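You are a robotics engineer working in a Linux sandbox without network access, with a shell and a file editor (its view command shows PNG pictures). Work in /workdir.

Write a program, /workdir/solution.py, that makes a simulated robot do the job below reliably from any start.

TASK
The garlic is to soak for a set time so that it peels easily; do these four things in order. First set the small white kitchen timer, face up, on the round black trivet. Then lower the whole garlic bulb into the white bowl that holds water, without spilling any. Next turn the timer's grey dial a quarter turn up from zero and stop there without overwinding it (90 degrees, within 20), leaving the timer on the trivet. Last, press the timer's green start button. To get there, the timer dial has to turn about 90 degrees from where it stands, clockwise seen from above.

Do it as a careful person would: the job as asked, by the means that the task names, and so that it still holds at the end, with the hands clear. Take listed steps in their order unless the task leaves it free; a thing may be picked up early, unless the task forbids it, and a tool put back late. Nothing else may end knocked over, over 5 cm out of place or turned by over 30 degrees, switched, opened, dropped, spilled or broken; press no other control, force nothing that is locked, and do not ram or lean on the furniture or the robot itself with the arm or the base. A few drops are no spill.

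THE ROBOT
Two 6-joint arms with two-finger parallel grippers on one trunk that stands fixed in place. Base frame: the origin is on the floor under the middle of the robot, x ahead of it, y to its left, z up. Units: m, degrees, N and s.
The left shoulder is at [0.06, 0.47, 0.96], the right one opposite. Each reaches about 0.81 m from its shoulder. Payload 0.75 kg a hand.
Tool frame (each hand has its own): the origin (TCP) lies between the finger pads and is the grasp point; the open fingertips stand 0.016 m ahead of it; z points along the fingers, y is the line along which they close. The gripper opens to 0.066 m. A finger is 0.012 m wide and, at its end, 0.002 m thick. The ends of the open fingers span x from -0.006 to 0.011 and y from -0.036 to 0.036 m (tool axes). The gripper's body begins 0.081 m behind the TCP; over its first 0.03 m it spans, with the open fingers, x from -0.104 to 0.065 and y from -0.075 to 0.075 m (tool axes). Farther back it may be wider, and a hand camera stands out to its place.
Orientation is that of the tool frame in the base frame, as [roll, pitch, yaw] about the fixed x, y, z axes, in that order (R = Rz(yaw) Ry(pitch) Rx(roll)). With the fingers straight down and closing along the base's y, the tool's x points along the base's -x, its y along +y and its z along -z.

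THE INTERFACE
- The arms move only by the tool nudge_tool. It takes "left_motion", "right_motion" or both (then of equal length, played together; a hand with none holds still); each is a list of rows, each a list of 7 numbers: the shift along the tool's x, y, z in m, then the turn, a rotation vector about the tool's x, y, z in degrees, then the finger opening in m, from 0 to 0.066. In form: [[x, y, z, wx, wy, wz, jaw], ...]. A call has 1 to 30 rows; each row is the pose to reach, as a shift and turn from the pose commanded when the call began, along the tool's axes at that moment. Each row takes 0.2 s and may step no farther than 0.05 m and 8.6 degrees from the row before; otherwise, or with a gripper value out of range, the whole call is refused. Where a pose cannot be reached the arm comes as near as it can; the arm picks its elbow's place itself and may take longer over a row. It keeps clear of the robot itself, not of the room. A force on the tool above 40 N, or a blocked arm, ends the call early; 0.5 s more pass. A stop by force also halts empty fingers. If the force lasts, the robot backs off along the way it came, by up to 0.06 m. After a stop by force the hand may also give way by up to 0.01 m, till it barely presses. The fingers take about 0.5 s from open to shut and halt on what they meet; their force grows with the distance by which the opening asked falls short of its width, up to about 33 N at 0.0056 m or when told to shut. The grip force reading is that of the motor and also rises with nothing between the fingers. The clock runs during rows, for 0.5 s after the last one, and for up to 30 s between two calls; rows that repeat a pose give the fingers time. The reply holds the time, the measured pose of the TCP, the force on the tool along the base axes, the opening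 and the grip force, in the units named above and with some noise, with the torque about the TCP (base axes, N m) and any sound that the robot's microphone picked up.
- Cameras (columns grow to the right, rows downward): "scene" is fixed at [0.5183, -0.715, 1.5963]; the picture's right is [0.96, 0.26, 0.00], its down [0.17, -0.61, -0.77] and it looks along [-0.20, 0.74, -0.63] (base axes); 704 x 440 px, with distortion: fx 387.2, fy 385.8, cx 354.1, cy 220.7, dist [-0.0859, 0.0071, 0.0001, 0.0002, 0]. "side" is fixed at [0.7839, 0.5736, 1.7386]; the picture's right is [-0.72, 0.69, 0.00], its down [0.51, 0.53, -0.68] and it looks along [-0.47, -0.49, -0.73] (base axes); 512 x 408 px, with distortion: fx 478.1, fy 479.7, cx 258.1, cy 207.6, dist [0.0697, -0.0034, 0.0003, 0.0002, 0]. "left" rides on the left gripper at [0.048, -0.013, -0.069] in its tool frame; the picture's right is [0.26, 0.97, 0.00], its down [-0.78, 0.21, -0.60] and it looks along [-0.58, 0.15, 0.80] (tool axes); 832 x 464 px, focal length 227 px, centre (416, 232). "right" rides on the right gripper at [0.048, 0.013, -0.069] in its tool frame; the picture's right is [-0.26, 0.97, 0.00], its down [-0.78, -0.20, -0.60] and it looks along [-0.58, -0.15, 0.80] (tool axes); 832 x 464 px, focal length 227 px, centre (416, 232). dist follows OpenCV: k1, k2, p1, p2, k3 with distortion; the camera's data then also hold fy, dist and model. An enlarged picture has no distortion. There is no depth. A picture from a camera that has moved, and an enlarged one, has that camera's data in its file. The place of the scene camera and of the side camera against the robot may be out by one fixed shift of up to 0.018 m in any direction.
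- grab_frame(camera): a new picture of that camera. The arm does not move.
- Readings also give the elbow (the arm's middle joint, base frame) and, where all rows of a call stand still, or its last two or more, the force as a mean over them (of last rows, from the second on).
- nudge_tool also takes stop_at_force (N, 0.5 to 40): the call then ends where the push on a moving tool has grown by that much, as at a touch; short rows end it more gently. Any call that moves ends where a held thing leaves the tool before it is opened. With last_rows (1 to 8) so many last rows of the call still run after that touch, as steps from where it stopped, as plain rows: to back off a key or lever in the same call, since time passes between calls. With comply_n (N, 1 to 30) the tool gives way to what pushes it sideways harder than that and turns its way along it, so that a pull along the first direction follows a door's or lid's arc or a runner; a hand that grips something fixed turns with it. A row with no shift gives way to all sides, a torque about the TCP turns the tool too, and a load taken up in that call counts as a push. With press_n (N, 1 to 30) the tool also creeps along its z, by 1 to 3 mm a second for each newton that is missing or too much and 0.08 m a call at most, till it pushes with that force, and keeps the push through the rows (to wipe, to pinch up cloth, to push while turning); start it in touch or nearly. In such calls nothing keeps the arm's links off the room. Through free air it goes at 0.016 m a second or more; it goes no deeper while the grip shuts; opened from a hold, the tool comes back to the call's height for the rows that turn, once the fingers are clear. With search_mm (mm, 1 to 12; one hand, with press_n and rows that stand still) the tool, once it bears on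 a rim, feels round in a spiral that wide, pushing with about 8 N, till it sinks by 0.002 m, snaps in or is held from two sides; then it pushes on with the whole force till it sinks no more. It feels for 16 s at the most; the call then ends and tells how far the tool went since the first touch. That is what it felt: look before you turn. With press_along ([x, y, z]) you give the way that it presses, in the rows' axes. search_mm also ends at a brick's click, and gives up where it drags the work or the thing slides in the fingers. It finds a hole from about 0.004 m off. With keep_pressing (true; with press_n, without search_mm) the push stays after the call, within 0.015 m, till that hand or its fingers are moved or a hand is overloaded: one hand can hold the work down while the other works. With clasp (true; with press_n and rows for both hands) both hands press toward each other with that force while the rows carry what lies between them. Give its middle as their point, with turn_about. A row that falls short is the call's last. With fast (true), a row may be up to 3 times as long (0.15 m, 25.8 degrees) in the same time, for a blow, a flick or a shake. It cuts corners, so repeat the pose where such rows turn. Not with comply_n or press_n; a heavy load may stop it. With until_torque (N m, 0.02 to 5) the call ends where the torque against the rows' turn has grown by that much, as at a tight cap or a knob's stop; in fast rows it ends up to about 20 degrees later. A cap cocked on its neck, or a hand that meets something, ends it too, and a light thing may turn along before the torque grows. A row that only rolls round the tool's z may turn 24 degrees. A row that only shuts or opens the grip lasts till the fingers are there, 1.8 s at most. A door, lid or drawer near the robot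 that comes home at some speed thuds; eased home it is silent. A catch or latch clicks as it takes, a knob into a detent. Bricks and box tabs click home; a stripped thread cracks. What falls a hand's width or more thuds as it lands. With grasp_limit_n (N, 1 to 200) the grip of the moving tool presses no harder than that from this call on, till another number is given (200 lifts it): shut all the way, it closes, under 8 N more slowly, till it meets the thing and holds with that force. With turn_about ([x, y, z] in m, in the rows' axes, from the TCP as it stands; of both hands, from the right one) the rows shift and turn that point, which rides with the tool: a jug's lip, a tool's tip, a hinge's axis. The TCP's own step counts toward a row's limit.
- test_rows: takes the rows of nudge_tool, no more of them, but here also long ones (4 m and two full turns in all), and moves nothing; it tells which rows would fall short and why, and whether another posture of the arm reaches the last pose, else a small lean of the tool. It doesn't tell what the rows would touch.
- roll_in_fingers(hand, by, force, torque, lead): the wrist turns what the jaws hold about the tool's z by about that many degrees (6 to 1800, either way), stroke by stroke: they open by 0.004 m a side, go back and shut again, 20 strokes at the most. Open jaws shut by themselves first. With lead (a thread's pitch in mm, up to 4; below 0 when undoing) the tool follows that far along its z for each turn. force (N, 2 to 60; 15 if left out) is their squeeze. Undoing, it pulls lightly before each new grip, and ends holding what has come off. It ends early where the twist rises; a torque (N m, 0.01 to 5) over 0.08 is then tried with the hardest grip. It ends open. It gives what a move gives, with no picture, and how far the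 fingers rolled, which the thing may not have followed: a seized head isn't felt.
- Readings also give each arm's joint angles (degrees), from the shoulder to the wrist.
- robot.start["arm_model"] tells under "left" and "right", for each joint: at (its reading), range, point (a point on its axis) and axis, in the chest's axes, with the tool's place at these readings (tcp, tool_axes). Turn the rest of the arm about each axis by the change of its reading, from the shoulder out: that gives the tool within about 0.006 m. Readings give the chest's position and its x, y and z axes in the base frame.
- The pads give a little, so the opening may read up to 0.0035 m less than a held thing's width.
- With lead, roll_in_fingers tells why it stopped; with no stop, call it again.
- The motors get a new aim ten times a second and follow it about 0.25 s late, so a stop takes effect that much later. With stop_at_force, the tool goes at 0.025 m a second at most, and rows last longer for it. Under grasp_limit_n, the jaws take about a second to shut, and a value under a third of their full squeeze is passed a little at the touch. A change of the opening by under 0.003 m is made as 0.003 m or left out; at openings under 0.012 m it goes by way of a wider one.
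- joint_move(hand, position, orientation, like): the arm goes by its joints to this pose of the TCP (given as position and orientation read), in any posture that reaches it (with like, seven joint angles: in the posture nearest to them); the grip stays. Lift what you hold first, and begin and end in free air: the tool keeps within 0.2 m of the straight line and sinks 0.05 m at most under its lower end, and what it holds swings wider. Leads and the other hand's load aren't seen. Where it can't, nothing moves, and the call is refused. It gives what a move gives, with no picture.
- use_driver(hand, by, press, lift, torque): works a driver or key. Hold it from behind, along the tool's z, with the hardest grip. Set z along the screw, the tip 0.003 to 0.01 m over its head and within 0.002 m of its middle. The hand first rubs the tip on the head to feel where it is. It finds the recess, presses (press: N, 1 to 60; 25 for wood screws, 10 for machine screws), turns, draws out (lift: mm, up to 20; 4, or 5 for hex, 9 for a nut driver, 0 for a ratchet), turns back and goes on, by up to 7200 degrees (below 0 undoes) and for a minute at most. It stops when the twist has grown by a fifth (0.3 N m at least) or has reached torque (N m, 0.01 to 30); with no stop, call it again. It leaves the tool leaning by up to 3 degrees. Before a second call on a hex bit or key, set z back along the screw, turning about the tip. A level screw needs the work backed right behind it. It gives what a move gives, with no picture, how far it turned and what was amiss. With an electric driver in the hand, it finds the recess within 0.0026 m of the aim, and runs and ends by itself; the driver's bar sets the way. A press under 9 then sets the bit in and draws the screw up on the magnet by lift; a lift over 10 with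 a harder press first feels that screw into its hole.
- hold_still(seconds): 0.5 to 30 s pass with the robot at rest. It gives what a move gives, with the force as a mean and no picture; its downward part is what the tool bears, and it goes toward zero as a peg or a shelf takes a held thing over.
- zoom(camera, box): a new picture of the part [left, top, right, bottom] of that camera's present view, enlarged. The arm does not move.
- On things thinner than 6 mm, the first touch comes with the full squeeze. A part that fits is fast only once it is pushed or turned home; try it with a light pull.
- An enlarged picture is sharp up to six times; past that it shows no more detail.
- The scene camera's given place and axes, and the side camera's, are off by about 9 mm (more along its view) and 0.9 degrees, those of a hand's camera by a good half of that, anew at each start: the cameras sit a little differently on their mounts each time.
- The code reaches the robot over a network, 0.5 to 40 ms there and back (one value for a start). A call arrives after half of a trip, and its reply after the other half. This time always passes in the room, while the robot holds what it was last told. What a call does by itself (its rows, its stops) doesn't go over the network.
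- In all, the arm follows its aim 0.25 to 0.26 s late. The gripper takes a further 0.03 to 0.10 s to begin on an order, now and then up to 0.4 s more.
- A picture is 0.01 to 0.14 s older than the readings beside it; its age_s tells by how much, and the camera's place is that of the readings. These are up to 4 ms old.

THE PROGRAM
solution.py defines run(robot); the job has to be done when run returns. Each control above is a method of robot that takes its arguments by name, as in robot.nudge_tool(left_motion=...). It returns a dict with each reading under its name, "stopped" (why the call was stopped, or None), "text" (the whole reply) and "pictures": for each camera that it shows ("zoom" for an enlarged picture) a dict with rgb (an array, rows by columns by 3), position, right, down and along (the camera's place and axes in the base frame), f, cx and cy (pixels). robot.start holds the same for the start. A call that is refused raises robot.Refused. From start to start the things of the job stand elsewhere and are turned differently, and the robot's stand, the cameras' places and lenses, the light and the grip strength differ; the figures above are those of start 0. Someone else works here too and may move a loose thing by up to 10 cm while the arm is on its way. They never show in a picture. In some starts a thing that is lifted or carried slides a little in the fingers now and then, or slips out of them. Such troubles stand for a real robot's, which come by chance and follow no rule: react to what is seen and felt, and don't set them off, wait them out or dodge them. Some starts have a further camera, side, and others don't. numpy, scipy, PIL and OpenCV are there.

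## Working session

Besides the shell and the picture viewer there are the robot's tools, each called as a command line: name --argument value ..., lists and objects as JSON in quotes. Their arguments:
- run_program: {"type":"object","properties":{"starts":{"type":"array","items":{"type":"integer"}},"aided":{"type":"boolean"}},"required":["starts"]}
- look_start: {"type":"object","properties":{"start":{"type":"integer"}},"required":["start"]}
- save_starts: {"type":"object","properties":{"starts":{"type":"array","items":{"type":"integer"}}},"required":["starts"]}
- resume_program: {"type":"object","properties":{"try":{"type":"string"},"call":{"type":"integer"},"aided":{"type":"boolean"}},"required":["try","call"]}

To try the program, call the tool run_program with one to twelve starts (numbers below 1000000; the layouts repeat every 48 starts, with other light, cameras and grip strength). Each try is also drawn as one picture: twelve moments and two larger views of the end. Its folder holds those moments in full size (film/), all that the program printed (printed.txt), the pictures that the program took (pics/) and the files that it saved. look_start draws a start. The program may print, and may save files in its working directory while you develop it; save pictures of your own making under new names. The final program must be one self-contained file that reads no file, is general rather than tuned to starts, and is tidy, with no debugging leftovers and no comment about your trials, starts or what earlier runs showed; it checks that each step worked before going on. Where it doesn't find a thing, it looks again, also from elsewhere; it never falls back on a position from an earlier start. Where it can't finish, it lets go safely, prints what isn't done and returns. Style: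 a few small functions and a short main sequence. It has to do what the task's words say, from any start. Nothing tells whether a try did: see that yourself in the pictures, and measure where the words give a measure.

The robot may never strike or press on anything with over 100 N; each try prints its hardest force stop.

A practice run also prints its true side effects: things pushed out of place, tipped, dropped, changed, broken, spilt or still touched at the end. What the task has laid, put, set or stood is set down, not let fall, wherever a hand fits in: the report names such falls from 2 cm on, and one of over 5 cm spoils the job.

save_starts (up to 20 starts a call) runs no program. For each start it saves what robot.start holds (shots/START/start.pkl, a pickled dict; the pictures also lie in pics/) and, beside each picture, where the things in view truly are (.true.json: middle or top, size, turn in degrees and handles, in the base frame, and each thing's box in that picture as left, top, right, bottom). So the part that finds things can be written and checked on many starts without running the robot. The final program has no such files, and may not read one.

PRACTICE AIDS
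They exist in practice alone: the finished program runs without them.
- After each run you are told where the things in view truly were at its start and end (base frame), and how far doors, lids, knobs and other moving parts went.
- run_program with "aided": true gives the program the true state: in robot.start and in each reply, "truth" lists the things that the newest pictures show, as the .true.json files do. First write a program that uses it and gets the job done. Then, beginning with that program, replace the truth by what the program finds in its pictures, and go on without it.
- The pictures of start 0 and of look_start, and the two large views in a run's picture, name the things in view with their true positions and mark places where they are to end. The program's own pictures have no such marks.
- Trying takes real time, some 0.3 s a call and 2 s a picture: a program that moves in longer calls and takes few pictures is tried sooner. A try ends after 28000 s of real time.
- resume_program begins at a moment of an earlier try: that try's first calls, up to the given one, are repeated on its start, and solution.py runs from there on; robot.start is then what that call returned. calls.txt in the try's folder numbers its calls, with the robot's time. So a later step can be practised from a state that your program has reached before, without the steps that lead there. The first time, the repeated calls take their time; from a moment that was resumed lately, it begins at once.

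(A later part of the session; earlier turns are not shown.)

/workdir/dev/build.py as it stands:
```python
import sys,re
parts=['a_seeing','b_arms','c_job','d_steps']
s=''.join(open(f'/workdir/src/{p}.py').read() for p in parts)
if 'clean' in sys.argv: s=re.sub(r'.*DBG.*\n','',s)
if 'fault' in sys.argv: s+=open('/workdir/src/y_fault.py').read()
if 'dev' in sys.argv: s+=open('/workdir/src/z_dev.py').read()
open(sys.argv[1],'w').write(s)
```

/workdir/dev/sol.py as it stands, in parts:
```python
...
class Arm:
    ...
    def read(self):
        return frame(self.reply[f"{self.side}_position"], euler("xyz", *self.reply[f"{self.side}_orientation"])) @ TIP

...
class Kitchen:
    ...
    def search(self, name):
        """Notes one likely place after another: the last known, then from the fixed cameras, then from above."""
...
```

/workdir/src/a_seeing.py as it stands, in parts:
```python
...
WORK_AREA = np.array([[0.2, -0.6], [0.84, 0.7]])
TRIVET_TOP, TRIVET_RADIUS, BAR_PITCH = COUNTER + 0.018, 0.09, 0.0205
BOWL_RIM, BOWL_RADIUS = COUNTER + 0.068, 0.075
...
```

```bash
cd /workdir && cat > dev/slips.py <<'E'
import glob,re,sys
for f in sorted(sum([glob.glob(f'runs/{p}*/trace.txt') for p in sys.argv[1:]],[])):
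    L=open(f).read().split('\n'); out=[]
    for i,l in enumerate(L):
        m=re.search(r'grip 0 -> ([\d.]+) ([\d.]+)N',l)
        if m and 3<float(m[1])<35:
            nxt=L[i+1]
            if nxt.rstrip().endswith(' 9'): continue
            mv=[x for x in L[i+1:i+6] if ' move ' in x and 'sw' in x]
            if len(mv)<2: continue
            ln=re.search(r'sw(-?\d+) ln(-?\d+)',mv[0])
            sw2=re.search(r'sw(-?\d+) ln(-?\d+)',mv[1])
            slip=any('left the tool' in x or 'lost its hold' in x for x in L[i+1:i+6])
            gaps=[re.search(r'gap (-?[\d.]+)',x)[1] for x in mv]
            out.append(f"ln{ln[2]} sw{ln[1]}>{sw2[1]} {m[2]}N {'/'.join(gaps[:3])}"+(' SLIP' if slip else ''))
    print(f[5:-10],' | '.join(out))
E
python3 dev/slips.py 018 019 02
```

```text
018_start19 ln-0 sw13>45 28.1N 5.9/5.9/5.9 | ln24 sw60>36 28.2N 6.3/6.3/6.3
018_start20 ln-0 sw-54>43 33.2N 6.1/6.1/6.1 | ln36 sw44>33 32.8N 6.1/6.1/6.1
018_start21 ln32 sw18>36 26.5N 6.1/6.1/6.1
018_start22 ln-0 sw-36>-131 29.6N 6.0/6.0/6.0 | ln49 sw46>39 30.4N 6.2/6.2/6.2
019_start0 ln32 sw3>39 32.8N 6.3/6.3/6.3
019_start23 ln16 sw-10>32 30.8N 6.2/6.2/6.2
019_start25 ln49 sw-2>42 27.2N 6.3/6.3/6.3
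019_start26 ln16 sw71>27 24.7N 6.3/0.0/0.0 SLIP | ln16 sw63>26 24.9N 6.3/6.3/6.3
019_start27 ln40 sw80>38 32.9N 6.1/6.1/6.1
019_start28 ln40 sw-28>42 27.0N 6.1/6.1/6.1
019_start29 ln20 sw42>36 33.3N 6.0/6.0/6.0
019_start9 ln32 sw42>37 33.3N 6.2/5.9/5.9
020_start30 ln40 sw102>41 32.7N 6.1/6.1/6.1
020_start31 ln48 sw65>45 33.1N 6.1/6.1/6.1
020_start32 ln48 sw-41>37 33.0N 6.0/6.0/6.0
020_start34 ln44 sw75>45 33.3N 6.0/6.0/6.0
020_start35 ln24 sw114>35 27.7N 6.2/0.0/0.0 SLIP | ln24 sw100>35 27.9N 6.2/6.2/6.2
020_start53 ln52 sw-43>-46 30.0N 0.0/0.0 SLIP | ln52 sw-44>39 29.8N 6.2/6.2/6.2
020_start58 ln52 sw-20>35 33.1N 6.1/6.1/6.1
020_start81 ln52 sw64>-41 33.1N 5.9/5.9/5.9
021_start52 ln16 sw-53>26 32.6N 5.9/5.9/5.9
021_start53 ln52 sw-43>39 30.3N 6.2/6.2/6.2
021_start54 ln56 sw60>-49 25.3N 6.2/0.0/0.0 SLIP | ln57 sw37>-40 24.9N 6.1/6.1/6.1
021_start69 ln32 sw12>35 25.2N 6.3/6.3/6.3
021_start73 ln48 sw-1>43 33.1N 6.2/6.0/6.0
021_start79 ln48 sw64>44 33.0N 6.0/6.0/6.0
022_start100 ln16 sw-52>26 32.9N 6.2/6.2/6.2
022_start52 ln16 sw-52>26 32.9N 6.3/5.9/5.9
022_start53 ln52 sw-43>39 30.0N 6.2/0.0/0.0 SLIP | ln48 sw-49>38 30.4N 5.9/5.9/5.9
022_start54 ln56 sw60>-49 25.0N 6.2/6.1/6.1
022_start58 ln53 sw-20>35 33.1N 6.1/6.1/6.1
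022_start79 ln48 sw65>45 33.2N 6.0/0.0/0.0 SLIP | ln44 sw55>35 32.8N 6.0/6.0/6.0
```

```bash
cd /workdir && python3 dev/build.py solution.py clean && wc solution.py && grep -n "DBG\|open(\|pickle\|truth" solution.py; awk 'length>120' solution.py; python3 -m pyflakes solution.py 2>&1 | head; python3 - <<'E'
import ast,re,collections
s=open('/workdir/solution.py').read(); t=ast.parse(s)
names=collections.Counter(re.findall(r'[A-Za-z_]\w*',s))
print([n for n,c in names.items() if c==1 and (n.isupper() or re.search(rf'def {n}\(',s))])
print(sorted(((f.end_lineno-f.lineno+1,f.name) for f in ast.walk(t) if isinstance(f,ast.FunctionDef)),reverse=True)[:8])
E
grep -n "#" solution.py | cut -c1-170
```

```text
  953  5322 44701 solution.py
python3.13: No module named pyflakes
['Z', 'TRIVET_RADIUS', 'INTER_LINEAR', 'TM_CCORR', 'N', 'TCP']
[(20, 'fit'), (19, 'send'), (18, 'edges'), (17, 'timer_guesses'), (17, 'press_start'), (16, 'soak_garlic'), (15, 'trivet_matches'), (15, 'move')]
20:# ---------------------------------------------------------------- geometry
71:# ---------------------------------------------------------------- the things
72:# A model is a list of convex parts: (points, picture channel, +1 if brighter inside, edge samples).
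84:# The timer's frame lies in the middle of its face, with y towards the display, where the dial points at zero.
96:# A finger, from its tip back, as cross-sections: z, and the spans in x and y. The hand's frame lies between the tips.
107:# ---------------------------------------------------------------- seeing
354:# ---------------------------------------------------------------- moving
357:FRICTION = np.array([0.17, 0.95, 0.45, 0.15, 0.3, 0.2])  # how far each joint trails its command
358:STIFFNESS = np.radians([130, 160, 170, 40, 55, 10])  # N m per degree
600:# ---------------------------------------------------------------- finding and approaching
602:# For each thing: its finder, the height of its frame, and the radius and top that the hands keep clear of.
726:        if name == "timer":  # the garlic's outline is lost in the hand's shadow by now
742:# ---------------------------------------------------------------- the four steps
744:RIDGE_WIDTHS = (0.0065, 0.03)  # taken by its sides, or by its ends
746:HOLD_DOWN = 9  # newtons on the dial while it is wound
747:CENTRED, STILL_ON = 0.032, 0.05  # how far off the trivet's middle the timer may be when set down, and later on
748:CARRIED, AFLOAT = 0.038, -0.026  # heights of the garlic's middle over the bowl's rim
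749:PAST_MIDDLE = 0.011  # how far the fingertips reach past the garlic's middle
```

```bash
cd /workdir && sed -i 's/TRIVET_TOP, TRIVET_RADIUS, BAR_PITCH = COUNTER + 0.018, 0.09, 0.0205/TRIVET_TOP, BAR_PITCH = COUNTER + 0.018, 0.0205/' src/a_seeing.py && python3 dev/build.py solution.py clean && python3 -c "import ast;ast.parse(open('solution.py').read())" && python3 -c "import solution" && md5sum solution.py && cp solution.py cand1.py
```

```text
9a86ea4488523a9dfc213bc7da8e1b08  solution.py
```

run_program --starts '[36,37,38,39,40,41]'

```text
start 36: the program ran to its end; ended at 149 s after 108 calls; force stops 0; side effects: none; picture: runs/023_start36/film.png
truly, at the start (base frame, m): kitchen timer middle [0.492, -0.235, 0.931], turned 132.0 degrees; trivet middle [0.437, 0.004, 0.929], turned -172.0 degrees; garlic bulb middle [0.453, 0.159, 0.946], turned 96.0 degrees; cereal bowl middle [0.401, 0.351, 0.954], turned -77.0 degrees; timer dial middle [0.515, -0.233, 0.948], turned to 0.0 degrees (shut 0.0, open 300.0); timer start button middle [0.493, -0.206, 0.945], slid to -0.0 (shut 0.0, open 0.002); kitchen scale tare button middle [0.619, -0.595, 0.939], slid to -0.0 (shut 0.0, open 0.002)
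truly, at the end (base frame, m): kitchen timer middle [0.44, 0.008, 0.949], turned -104.0 degrees; trivet middle [0.436, 0.004, 0.929], turned -173.0 degrees; garlic bulb middle [0.411, 0.348, 0.964], turned 115.0 degrees; cereal bowl middle [0.401, 0.351, 0.954], turned -77.0 degrees; timer dial middle [0.426, 0.026, 0.966], turned to 89.9 degrees (shut 0.0, open 300.0); timer start button middle [0.416, -0.007, 0.963], slid to -0.0 (shut 0.0, open 0.002); lid middle [0.655, 0.42, 1.187], turned -120.0 degrees; sunflower oil bottle middle [0.655, 0.42, 1.056], turned -120.0 degrees; jar lid middle [0.655, 0.575, 1.02], turned -130.0 degrees; kitchen scale tare button middle [0.619, -0.595, 0.939], slid to -0.0 (shut 0.0, open 0.002); garlic paste jar middle [0.655, 0.575, 0.971], turned -130.0 degrees
truly, parts that move: timer dial turns from 0 (shut) to 300 (open) degrees: 0 at the start, 0 to 89.9 on the way, 89.9 at the end; timer start button slides from 0 (shut) to 2 (open) mm: -0 at the start, -0 to 2.5 on the way, -0 at the end; kitchen scale tare button slides from 0 (shut) to 2 (open) mm: -0 at the start, -0 to -0 on the way, -0 at the end; left pan cupboard door turns from 0 (shut) to 108 (open) degrees: 0 at the start, 0 to 0 on the way, 0 at the end; top drawer slides from 0 (shut) to 475 (open) mm: 0 at the start, 0 to 0 on the way, 0 at the end

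start 37: the program ran to its end; ended at 143 s after 107 calls; force stops 0; side effects: none; picture: runs/023_start37/film.png
truly, at the start (base frame, m): kitchen timer middle [0.506, -0.224, 0.931], turned 70.0 degrees; trivet middle [0.453, -0.05, 0.929], turned 94.0 degrees; garlic bulb middle [0.451, 0.156, 0.946], turned 1.0 degrees; cereal bowl middle [0.417, 0.302, 0.954], turned 150.0 degrees; timer dial middle [0.518, -0.243, 0.948], turned to 0.0 degrees (shut 0.0, open 300.0); timer start button middle [0.532, -0.211, 0.945], slid to -0.0 (shut 0.0, open 0.002)
truly, at the end (base frame, m): kitchen timer middle [0.452, -0.044, 0.949], turned 174.0 degrees; trivet middle [0.456, -0.047, 0.929], turned 92.0 degrees; garlic bulb middle [0.426, 0.299, 0.963], turned 14.0 degrees; cereal bowl middle [0.417, 0.302, 0.954], turned 150.0 degrees; timer dial middle [0.468, -0.027, 0.966], turned to 84.4 degrees (shut 0.0, open 300.0); timer start button middle [0.433, -0.021, 0.963], slid to -0.0 (shut 0.0, open 0.002); lid middle [0.655, 0.42, 1.187], turned -120.0 degrees; sunflower oil bottle middle [0.655, 0.42, 1.056], turned -120.0 degrees; jar lid middle [0.655, 0.575, 1.02], turned -130.0 degrees; kitchen scale tare button middle [0.619, -0.595, 0.939], slid to -0.0 (shut 0.0, open 0.002); garlic paste jar middle [0.655, 0.575, 0.971], turned -130.0 degrees
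truly, parts that move: timer dial turns from 0 (shut) to 300 (open) degrees: 0 at the start, 0 to 84.4 on the way, 84.4 at the end; timer start button slides from 0 (shut) to 2 (open) mm: -0 at the start, -0 to 2.5 on the way, -0 at the end; kitchen scale tare button slides from 0 (shut) to 2 (open) mm: -0 at the start, -0 to -0 on the way, -0 at the end

start 38: the program ran to its end; ended at 149 s after 110 calls; force stops 0; side effects: none; picture: runs/023_start38/film.png
truly, at the start (base frame, m): kitchen timer middle [0.418, -0.202, 0.931], turned -114.0 degrees; trivet middle [0.364, 0.006, 0.929], turned 158.0 degrees; garlic bulb middle [0.323, 0.21, 0.946], turned -157.0 degrees; cereal bowl middle [0.428, 0.359, 0.954], turned -16.0 degrees; timer dial middle [0.407, -0.182, 0.948], turned to 0.0 degrees (shut 0.0, open 300.0); timer start button middle [0.391, -0.213, 0.945], slid to -0.0 (shut 0.0, open 0.002); kitchen scale tare button middle [0.569, -0.545, 0.939], slid to -0.0 (shut 0.0, open 0.002); kitchen scale middle [0.655, -0.49, 0.929], turned -90.0 degrees
truly, at the end (base frame, m): kitchen timer middle [0.362, 0.006, 0.949], turned -2.0 degrees; trivet middle [0.363, 0.004, 0.929], turned 157.0 degrees; garlic bulb middle [0.438, 0.358, 0.963], turned -129.0 degrees; cereal bowl middle [0.428, 0.359, 0.954], turned -16.0 degrees; timer dial middle [0.347, -0.011, 0.966], turned to 87.2 degrees (shut 0.0, open 300.0); timer start button middle [0.382, -0.015, 0.963], slid to -0.0 (shut 0.0, open 0.002); lid middle [0.605, 0.47, 1.187], turned -120.0 degrees; sunflower oil bottle middle [0.605, 0.47, 1.056], turned -120.0 degrees; jar lid middle [0.605, 0.625, 1.02], turned -130.0 degrees; kitchen scale tare button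 middle [0.569, -0.545, 0.939], slid to -0.0 (shut 0.0, open 0.002); onion bowl middle [0.635, 0.345, 0.957], turned -90.0 degrees; teaspoon middle [0.625, 0.55, 0.927], turned -10.0 degrees; kitchen scale middle [0.655, -0.49, 0.929], turned -90.0 degrees
truly, parts that move: timer dial turns from 0 (shut) to 300 (open) degrees: 0 at the start, 0 to 87.2 on the way, 87.2 at the end; timer start button slides from 0 (shut) to 2 (open) mm: -0 at the start, -0 to 2.5 on the way, -0 at the end; kitchen scale tare button slides from 0 (shut) to 2 (open) mm: -0 at the start, -0 to -0 on the way, -0 at the end; left pan cupboard door turns from 0 (shut) to 108 (open) degrees: 0 at the start, 0 to 0 on the way, 0 at the end

start 39: the program ran to its end; ended at 143 s after 105 calls; force stops 0; side effects: none; picture: runs/023_start39/film.png
truly, at the start (base frame, m): kitchen timer middle [0.523, -0.308, 0.931], turned 77.0 degrees; trivet middle [0.506, -0.088, 0.929], turned 1.0 degrees; garlic bulb middle [0.47, 0.14, 0.946], turned -45.0 degrees; cereal bowl middle [0.582, 0.333, 0.954], turned -143.0 degrees; timer dial middle [0.537, -0.326, 0.948], turned to 0.0 degrees (shut 0.0, open 300.0); timer start button middle [0.547, -0.292, 0.945], slid to -0.0 (shut 0.0, open 0.002)
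truly, at the end (base frame, m): kitchen timer middle [0.507, -0.09, 0.949], turned 170.0 degrees; trivet middle [0.505, -0.088, 0.929], turned 0.0 degrees; garlic bulb middle [0.593, 0.331, 0.963], turned -21.0 degrees; cereal bowl middle [0.582, 0.333, 0.954], turned -143.0 degrees; timer dial middle [0.524, -0.075, 0.966], turned to 91.7 degrees (shut 0.0, open 300.0); timer start button middle [0.49, -0.067, 0.963], slid to -0.0 (shut 0.0, open 0.002)
truly, parts that move: timer dial turns from 0 (shut) to 300 (open) degrees: 0 at the start, 0 to 91.7 on the way, 91.7 at the end; timer start button slides from 0 (shut) to 2 (open) mm: -0 at the start, -0 to 2.5 on the way, -0 at the end; top drawer slides from 0 (shut) to 475 (open) mm: 0 at the start, 0 to 0 on the way, 0 at the end; kitchen scale tare button slides from 0 (shut) to 2 (open) mm: -0 at the start, -0 to -0 on the way, -0 at the end; left pan cupboard door turns from 0 (shut) to 108 (open) degrees: 0 at the start, 0 to 0 on the way, 0 at the end

start 40: the program ran to its end; ended at 137 s after 106 calls; force stops 0; side effects: none; picture: runs/023_start40/film.png
truly, at the start (base frame, m): kitchen timer middle [0.417, -0.304, 0.931], turned 1.0 degrees; trivet middle [0.373, -0.142, 0.929], turned -90.0 degrees; garlic bulb middle [0.406, 0.012, 0.946], turned -139.0 degrees; cereal bowl middle [0.393, 0.184, 0.954], turned 10.0 degrees; timer dial middle [0.403, -0.322, 0.948], turned to 0.0 degrees (shut 0.0, open 300.0); timer start button middle [0.438, -0.324, 0.945], slid to -0.0 (shut 0.0, open 0.002); jar lid middle [0.605, 0.425, 1.02], turned -130.0 degrees; lid middle [0.605, 0.27, 1.187], turned -120.0 degrees; garlic paste jar middle [0.605, 0.425, 0.971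], turned -130.0 degrees; sunflower oil bottle middle [0.605, 0.27, 1.056], turned -120.0 degrees; teaspoon middle [0.625, 0.35, 0.927], turned -10.0 degrees
truly, at the end (base frame, m): kitchen timer middle [0.372, -0.142, 0.949], turned -21.0 degrees; trivet middle [0.373, -0.142, 0.929], turned -90.0 degrees; garlic bulb middle [0.402, 0.175, 0.963], turned -127.0 degrees; cereal bowl middle [0.393, 0.184, 0.954], turned 10.0 degrees; timer dial middle [0.353, -0.154, 0.966], turned to 87.7 degrees (shut 0.0, open 300.0); timer start button middle [0.385, -0.168, 0.963], slid to -0.0 (shut 0.0, open 0.002); jar lid middle [0.605, 0.425, 1.02], turned -130.0 degrees; lid middle [0.605, 0.27, 1.187], turned -120.0 degrees; garlic paste jar middle [0.605, 0.425, 0.971], turned -130.0 degrees; sunflower oil bottle middle [0.605, 0.27, 1.056], turned -120.0 degrees
truly, parts that move: timer dial turns from 0 (shut) to 300 (open) degrees: 0 at the start, 0 to 87.7 on the way, 87.7 at the end; timer start button slides from 0 (shut) to 2 (open) mm: -0 at the start, -0 to 2.5 on the way, -0 at the end; left pan cupboard door turns from 0 (shut) to 108 (open) degrees: 0 at the start, 0 to 0 on the way, 0 at the end; top drawer slides from 0 (shut) to 475 (open) mm: 0 at the start, 0 to 0 on the way, 0 at the end

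start 41: the program ran to its end; ended at 140 s after 106 calls; force stops 0; side effects: none; picture: runs/023_start41/film.png
truly, at the start (base frame, m): kitchen timer middle [0.474, -0.288, 0.931], turned -63.0 degrees; trivet middle [0.432, -0.092, 0.929], turned 72.0 degrees; garlic bulb middle [0.357, 0.128, 0.946], turned -111.0 degrees; cereal bowl middle [0.46, 0.277, 0.954], turned -85.0 degrees; timer dial middle [0.452, -0.284, 0.948], turned to 0.0 degrees (shut 0.0, open 300.0); timer start button middle [0.466, -0.316, 0.945], slid to -0.0 (shut 0.0, open 0.002); lid middle [0.655, 0.32, 1.187], turned -120.0 degrees; jar lid middle [0.655, 0.475, 1.02], turned -130.0 degrees; sunflower oil bottle middle [0.655, 0.32, 1.056], turned -120.0 degrees; garlic paste jar middle [0.655, 0.475, 0.971], turned -130.0 degrees
truly, at the end (base frame, m): kitchen timer middle [0.435, -0.092, 0.949], turned -26.0 degrees; trivet middle [0.432, -0.092, 0.929], turned 72.0 degrees; garlic bulb middle [0.469, 0.273, 0.964], turned -87.0 degrees; cereal bowl middle [0.46, 0.277, 0.954], turned -85.0 degrees; timer dial middle [0.415, -0.103, 0.966], turned to 86.0 degrees (shut 0.0, open 300.0); timer start button middle [0.446, -0.12, 0.963], slid to -0.0 (shut 0.0, open 0.002); lid middle [0.655, 0.32, 1.187], turned -120.0 degrees; jar lid middle [0.655, 0.475, 1.02], turned -130.0 degrees; sunflower oil bottle middle [0.655, 0.32, 1.056], turned -120.0 degrees; garlic paste jar middle [0.655, 0.475, 0.971], turned -130.0 degrees
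truly, parts that move: timer dial turns from 0 (shut) to 300 (open) degrees: 0 at the start, 0 to 86 on the way, 86 at the end; timer start button slides from 0 (shut) to 2 (open) mm: -0 at the start, -0 to 2.5 on the way, -0 at the end; kitchen scale tare button slides from 0 (shut) to 2 (open) mm: -0 at the start, -0 to -0 on the way, -0 at the end; left pan cupboard door turns from 0 (shut) to 108 (open) degrees: 0 at the start, 0 to 0 on the way, 0 at the end
```

```bash
cd /workdir && for s in 36 37 38 39 40 41; do echo "== $s: $(cat runs/023_start$s/printed.txt | cut -c1-200)"; done; python3 - <<'E'
from PIL import Image
import glob
ims=[Image.open(f) for f in sorted(glob.glob('/workdir/runs/023_start*/film.png'))]
print([i.size for i in ims])
E
```

```text
== 36: 
== 37: 
== 38: 
== 39: 
== 40: 
== 41: 
[(1280, 1000), (1280, 1000), (1280, 1000), (1280, 1000), (1280, 1000), (1280, 1000)]
```

View /workdir/runs/023_start38/film.png

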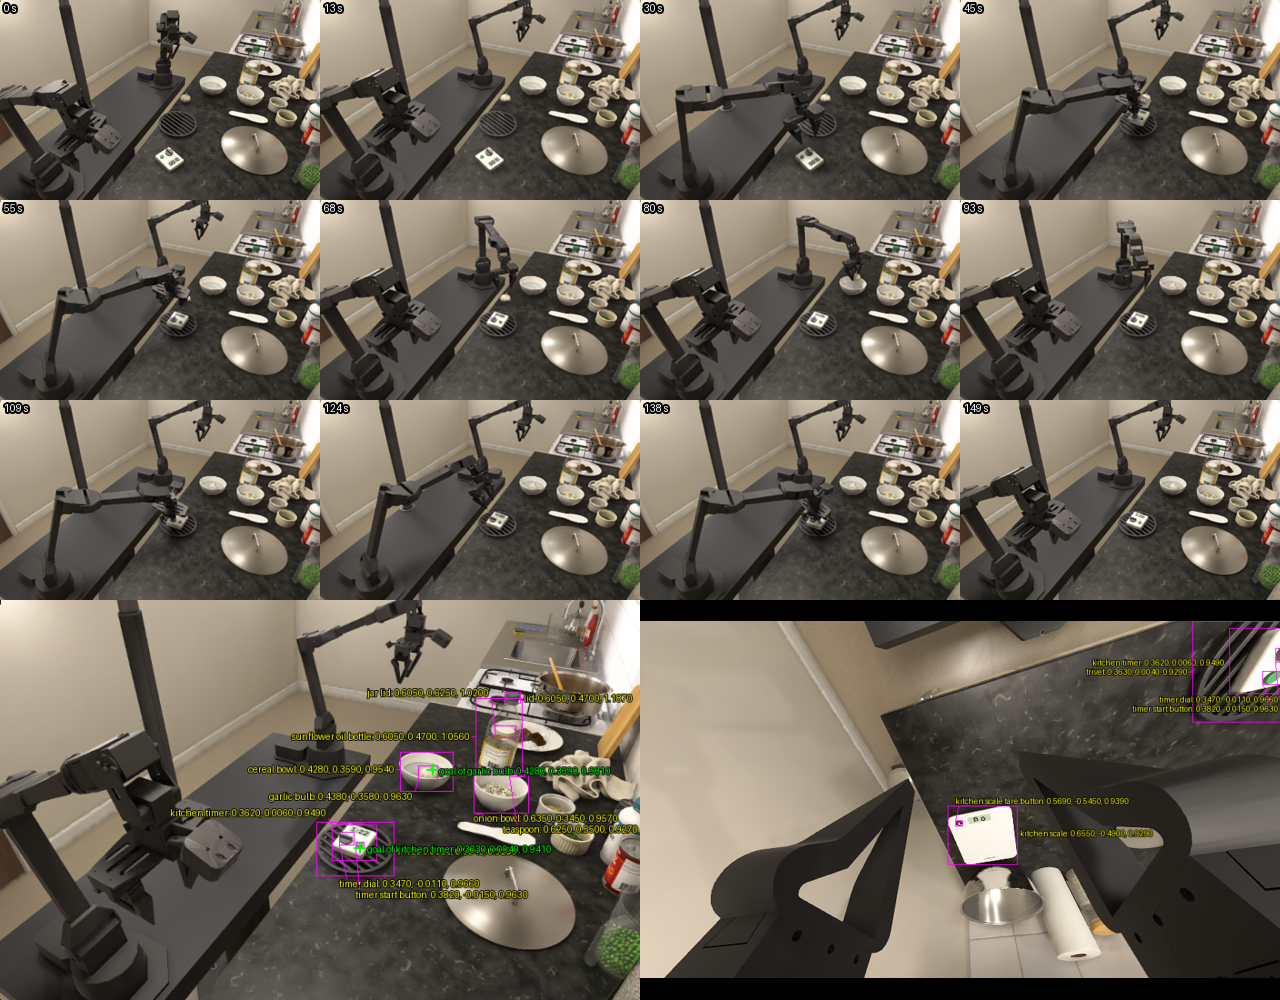

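run_program --starts '[42,43,44,45,46,47]'

```text
start 42: the program ran to its end; ended at 139 s after 107 calls; force stops 0; side effects: none; picture: runs/024_start42/film.png
truly, at the start (base frame, m): kitchen timer middle [0.462, -0.317, 0.931], turned -40.0 degrees; trivet middle [0.501, -0.123, 0.929], turned 1.0 degrees; garlic bulb middle [0.444, 0.038, 0.946], turned -5.0 degrees; cereal bowl middle [0.45, 0.247, 0.954], turned -17.0 degrees; timer dial middle [0.44, -0.322, 0.948], turned to 0.0 degrees (shut 0.0, open 300.0); timer start button middle [0.465, -0.346, 0.945], slid to -0.0 (shut 0.0, open 0.002); jar lid middle [0.705, 0.425, 1.02], turned -130.0 degrees
truly, at the end (base frame, m): kitchen timer middle [0.502, -0.124, 0.949], turned -21.0 degrees; trivet middle [0.499, -0.124, 0.929], turned 0.0 degrees; garlic bulb middle [0.462, 0.246, 0.963], turned -1.0 degrees; cereal bowl middle [0.45, 0.247, 0.954], turned -17.0 degrees; timer dial middle [0.482, -0.136, 0.966], turned to 89.6 degrees (shut 0.0, open 300.0); timer start button middle [0.514, -0.15, 0.963], slid to -0.0 (shut 0.0, open 0.002); jar lid middle [0.705, 0.425, 1.02], turned -130.0 degrees; lid middle [0.705, 0.27, 1.187], turned -120.0 degrees
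truly, parts that move: timer dial turns from 0 (shut) to 300 (open) degrees: 0 at the start, 0 to 89.6 on the way, 89.6 at the end; timer start button slides from 0 (shut) to 2 (open) mm: -0 at the start, -0 to 2.5 on the way, -0 at the end

start 43: the program ran to its end; ended at 153 s after 106 calls; force stops 0; side effects: none; picture: runs/024_start43/film.png
truly, at the start (base frame, m): kitchen timer middle [0.447, -0.332, 0.931], turned -166.0 degrees; trivet middle [0.419, -0.02, 0.929], turned -83.0 degrees; garlic bulb middle [0.453, 0.147, 0.946], turned -147.0 degrees; cereal bowl middle [0.486, 0.303, 0.954], turned 69.0 degrees; timer dial middle [0.456, -0.311, 0.948], turned to 0.0 degrees (shut 0.0, open 300.0); timer start button middle [0.422, -0.318, 0.945], slid to -0.0 (shut 0.0, open 0.002); lid middle [0.655, 0.37, 1.187], turned -120.0 degrees; jar lid middle [0.655, 0.525, 1.02], turned -130.0 degrees; sunflower oil bottle middle [0.655, 0.37, 1.056], turned -120.0 degrees; garlic paste jar middle [0.655, 0.525, 0.971], turned -130.0 degrees
truly, at the end (base frame, m): kitchen timer middle [0.415, -0.018, 0.949], turned -1.0 degrees; trivet middle [0.417, -0.022, 0.929], turned -84.0 degrees; garlic bulb middle [0.492, 0.3, 0.963], turned -115.0 degrees; cereal bowl middle [0.486, 0.303, 0.954], turned 69.0 degrees; timer dial middle [0.4, -0.036, 0.966], turned to 88.7 degrees (shut 0.0, open 300.0); timer start button middle [0.435, -0.039, 0.963], slid to -0.0 (shut 0.0, open 0.002); lid middle [0.655, 0.37, 1.187], turned -120.0 degrees; jar lid middle [0.655, 0.525, 1.02], turned -130.0 degrees; sunflower oil bottle middle [0.655, 0.37, 1.056], turned -120.0 degrees; garlic paste jar middle [0.655, 0.525, 0.971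], turned -130.0 degrees; kitchen scale tare button middle [0.619, -0.645, 0.939], slid to -0.0 (shut 0.0, open 0.002)
truly, parts that move: timer dial turns from 0 (shut) to 300 (open) degrees: 0 at the start, 0 to 88.7 on the way, 88.7 at the end; timer start button slides from 0 (shut) to 2 (open) mm: -0 at the start, -0 to 2.5 on the way, -0 at the end; kitchen scale tare button slides from 0 (shut) to 2 (open) mm: -0 at the start, -0 to -0 on the way, -0 at the end; left pan cupboard door turns from 0 (shut) to 108 (open) degrees: 0 at the start, 0 to 0 on the way, 0 at the end; top drawer slides from 0 (shut) to 475 (open) mm: 0 at the start, 0 to 0 on the way, 0 at the end

start 44: the program ran to its end; ended at 142 s after 107 calls; force stops 0; side effects: none; picture: runs/024_start44/film.png
truly, at the start (base frame, m): kitchen timer middle [0.493, -0.337, 0.931], turned 48.0 degrees; trivet middle [0.434, -0.061, 0.929], turned -56.0 degrees; garlic bulb middle [0.519, 0.147, 0.946], turned 92.0 degrees; cereal bowl middle [0.459, 0.322, 0.954], turned -159.0 degrees; timer dial middle [0.497, -0.36, 0.948], turned to 0.0 degrees (shut 0.0, open 300.0); timer start button middle [0.522, -0.335, 0.945], slid to -0.0 (shut 0.0, open 0.002); lid middle [0.655, 0.32, 1.187], turned -120.0 degrees; jar lid middle [0.655, 0.475, 1.02], turned -130.0 degrees; sunflower oil bottle middle [0.655, 0.32, 1.056], turned -120.0 degrees; garlic paste jar middle [0.655, 0.475, 0.971], turned -130.0 degrees
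truly, at the end (base frame, m): kitchen timer middle [0.436, -0.065, 0.949], turned -11.0 degrees; trivet middle [0.434, -0.061, 0.929], turned -56.0 degrees; garlic bulb middle [0.467, 0.32, 0.963], turned 107.0 degrees; cereal bowl middle [0.459, 0.322, 0.954], turned -159.0 degrees; timer dial middle [0.419, -0.079, 0.966], turned to 86.9 degrees (shut 0.0, open 300.0); timer start button middle [0.453, -0.088, 0.963], slid to -0.0 (shut 0.0, open 0.002); lid middle [0.655, 0.32, 1.187], turned -120.0 degrees; jar lid middle [0.655, 0.475, 1.02], turned -130.0 degrees; sunflower oil bottle middle [0.655, 0.32, 1.056], turned -120.0 degrees; garlic paste jar middle [0.655, 0.475, 0.971], turned -130.0 degrees
truly, parts that move: timer dial turns from 0 (shut) to 300 (open) degrees: 0 at the start, 0 to 86.9 on the way, 86.9 at the end; timer start button slides from 0 (shut) to 2 (open) mm: -0 at the start, -0 to 2.5 on the way, -0 at the end; kitchen scale tare button slides from 0 (shut) to 2 (open) mm: -0 at the start, -0 to -0 on the way, -0 at the end

start 45: the program ran to its end; ended at 152 s after 115 calls; force stops 0; side effects: none; picture: runs/024_start45/film.png
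truly, at the start (base frame, m): kitchen timer middle [0.515, -0.312, 0.931], turned 67.0 degrees; trivet middle [0.438, -0.035, 0.929], turned 145.0 degrees; garlic bulb middle [0.454, 0.152, 0.946], turned 172.0 degrees; cereal bowl middle [0.424, 0.307, 0.954], turned -16.0 degrees; timer dial middle [0.526, -0.332, 0.948], turned to 0.0 degrees (shut 0.0, open 300.0); timer start button middle [0.541, -0.3, 0.945], slid to -0.0 (shut 0.0, open 0.002); lid middle [0.655, 0.32, 1.187], turned -120.0 degrees; jar lid middle [0.655, 0.475, 1.02], turned -130.0 degrees; sunflower oil bottle middle [0.655, 0.32, 1.056], turned -120.0 degrees; garlic paste jar middle [0.655, 0.475, 0.971], turned -130.0 degrees
truly, at the end (base frame, m): kitchen timer middle [0.439, -0.038, 0.949], turned 178.0 degrees; trivet middle [0.437, -0.036, 0.929], turned 145.0 degrees; garlic bulb middle [0.433, 0.307, 0.963], turned -173.0 degrees; cereal bowl middle [0.424, 0.307, 0.954], turned -16.0 degrees; timer dial middle [0.453, -0.02, 0.966], turned to 88.6 degrees (shut 0.0, open 300.0); timer start button middle [0.419, -0.017, 0.963], slid to -0.0 (shut 0.0, open 0.002); lid middle [0.655, 0.32, 1.187], turned -120.0 degrees; jar lid middle [0.655, 0.475, 1.02], turned -130.0 degrees; sunflower oil bottle middle [0.655, 0.32, 1.056], turned -120.0 degrees; garlic paste jar middle [0.655, 0.475, 0.971], turned -130.0 degrees
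truly, parts that move: timer dial turns from 0 (shut) to 300 (open) degrees: 0 at the start, 0 to 88.6 on the way, 88.6 at the end; timer start button slides from 0 (shut) to 2 (open) mm: -0 at the start, -0 to 2.5 on the way, -0 at the end; kitchen scale tare button slides from 0 (shut) to 2 (open) mm: -0 at the start, -0 to -0 on the way, -0 at the end; top drawer slides from 0 (shut) to 475 (open) mm: 0 at the start, 0 to 0 on the way, 0 at the end; second drawer slides from 0 (shut) to 475 (open) mm: 0 at the start, 0 to 0 on the way, 0 at the end

start 46: the program ran to its end; ended at 143 s after 110 calls; force stops 0; side effects: none; picture: runs/024_start46/film.png
truly, at the start (base frame, m): kitchen timer middle [0.544, -0.359, 0.931], turned -35.0 degrees; trivet middle [0.507, -0.039, 0.929], turned -164.0 degrees; garlic bulb middle [0.408, 0.138, 0.946], turned -153.0 degrees; cereal bowl middle [0.49, 0.354, 0.954], turned -159.0 degrees; timer dial middle [0.522, -0.366, 0.948], turned to 0.0 degrees (shut 0.0, open 300.0); timer start button middle [0.55, -0.388, 0.945], slid to -0.0 (shut 0.0, open 0.002); lid middle [0.705, 0.37, 1.187], turned -120.0 degrees; jar lid middle [0.705, 0.525, 1.02], turned -130.0 degrees; sunflower oil bottle middle [0.705, 0.37, 1.056], turned -120.0 degrees
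truly, at the end (base frame, m): kitchen timer middle [0.495, -0.056, 0.949], turned -14.0 degrees; trivet middle [0.505, -0.041, 0.929], turned -165.0 degrees; garlic bulb middle [0.497, 0.353, 0.963], turned -124.0 degrees; cereal bowl middle [0.49, 0.354, 0.954], turned -159.0 degrees; timer dial middle [0.477, -0.07, 0.966], turned to 86.2 degrees (shut 0.0, open 300.0); timer start button middle [0.51, -0.08, 0.963], slid to -0.0 (shut 0.0, open 0.002); lid middle [0.705, 0.37, 1.187], turned -120.0 degrees; jar lid middle [0.705, 0.525, 1.02], turned -130.0 degrees; sunflower oil bottle middle [0.705, 0.37, 1.056], turned -120.0 degrees
truly, parts that move: timer dial turns from 0 (shut) to 300 (open) degrees: 0 at the start, 0 to 86.2 on the way, 86.2 at the end; timer start button slides from 0 (shut) to 2 (open) mm: -0 at the start, -0 to 2.5 on the way, -0 at the end; kitchen scale tare button slides from 0 (shut) to 2 (open) mm: -0 at the start, -0 to -0 on the way, -0 at the end; left pan cupboard door turns from 0 (shut) to 108 (open) degrees: 0 at the start, 0 to 0 on the way, 0 at the end; top drawer slides from 0 (shut) to 475 (open) mm: 0 at the start, 0 to 0 on the way, 0 at the end; second drawer slides from 0 (shut) to 475 (open) mm: 0 at the start, 0 to 0 on the way, 0 at the end

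start 47: the program ran to its end; ended at 145 s after 113 calls; force stops 0; side effects: none; picture: runs/024_start47/film.png
truly, at the start (base frame, m): kitchen timer middle [0.441, -0.26, 0.931], turned 66.0 degrees; trivet middle [0.362, -0.063, 0.929], turned 2.0 degrees; garlic bulb middle [0.326, 0.117, 0.946], turned -15.0 degrees; cereal bowl middle [0.408, 0.28, 0.954], turned -160.0 degrees; timer dial middle [0.452, -0.28, 0.948], turned to 0.0 degrees (shut 0.0, open 300.0); timer start button middle [0.468, -0.249, 0.945], slid to -0.0 (shut 0.0, open 0.002); lid middle [0.605, 0.37, 1.187], turned -120.0 degrees; jar lid middle [0.605, 0.525, 1.02], turned -130.0 degrees; sunflower oil bottle middle [0.605, 0.37, 1.056], turned -120.0 degrees; garlic paste jar middle [0.605, 0.525, 0.971], turned -130.0 degrees; teaspoon middle [0.625, 0.45, 0.927], turned -10.0 degrees
truly, at the end (base frame, m): kitchen timer middle [0.366, -0.068, 0.949], turned -29.0 degrees; trivet middle [0.362, -0.063, 0.929], turned 2.0 degrees; garlic bulb middle [0.415, 0.276, 0.963], turned 9.0 degrees; cereal bowl middle [0.408, 0.28, 0.954], turned -160.0 degrees; timer dial middle [0.345, -0.078, 0.966], turned to 82.5 degrees (shut 0.0, open 300.0); timer start button middle [0.374, -0.096, 0.963], slid to -0.0 (shut 0.0, open 0.002); lid middle [0.605, 0.37, 1.187], turned -120.0 degrees; jar lid middle [0.605, 0.525, 1.02], turned -130.0 degrees; sunflower oil bottle middle [0.605, 0.37, 1.056], turned -120.0 degrees; garlic paste jar middle [0.605, 0.525, 0.971], turned -130.0 degrees; kitchen scale tare button middle [0.569, -0.645, 0.939], slid to -0.0 (shut 0.0, open 0.002); teaspoon middle [0.625, 0.45, 0.927], turned -10.0 degrees
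truly, parts that move: timer dial turns from 0 (shut) to 300 (open) degrees: 0 at the start, 0 to 82.5 on the way, 82.5 at the end; timer start button slides from 0 (shut) to 2 (open) mm: -0 at the start, -0 to 2.5 on the way, -0 at the end; kitchen scale tare button slides from 0 (shut) to 2 (open) mm: -0 at the start, -0 to -0 on the way, -0 at the end; left pan cupboard door turns from 0 (shut) to 108 (open) degrees: 0 at the start, 0 to 0 on the way, 0 at the end
```

```bash
cd /workdir && for d in runs/024_start*; do echo "== $d: $(cat $d/printed.txt | cut -c1-200)"; done; cat > dev/ends.py <<'E'
from PIL import Image, ImageDraw
import glob,sys
ds=sorted(sum([glob.glob(f'/workdir/runs/{p}_start*') for p in sys.argv[1:]],[]))
W,H=480,300; cols=4
M=Image.new('RGB',(W*cols,H*((len(ds)+cols-1)//cols)))
for i,d in enumerate(ds):
    im=Image.open(sorted(glob.glob(d+'/film/*.png'))[-1]).convert('RGB').resize((W,H))
    ImageDraw.Draw(im).text((4,4),d.split('/')[-1],fill=(255,255,0))
    M.paste(im,(W*(i%cols),H*(i//cols)))
M.save('/workdir/pics/ends.png')
E
python3 dev/ends.py 023 024
```

```text
== runs/024_start42: 
== runs/024_start43: 
== runs/024_start44: 
== runs/024_start45: 
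== runs/024_start46: 
== runs/024_start47: 
```

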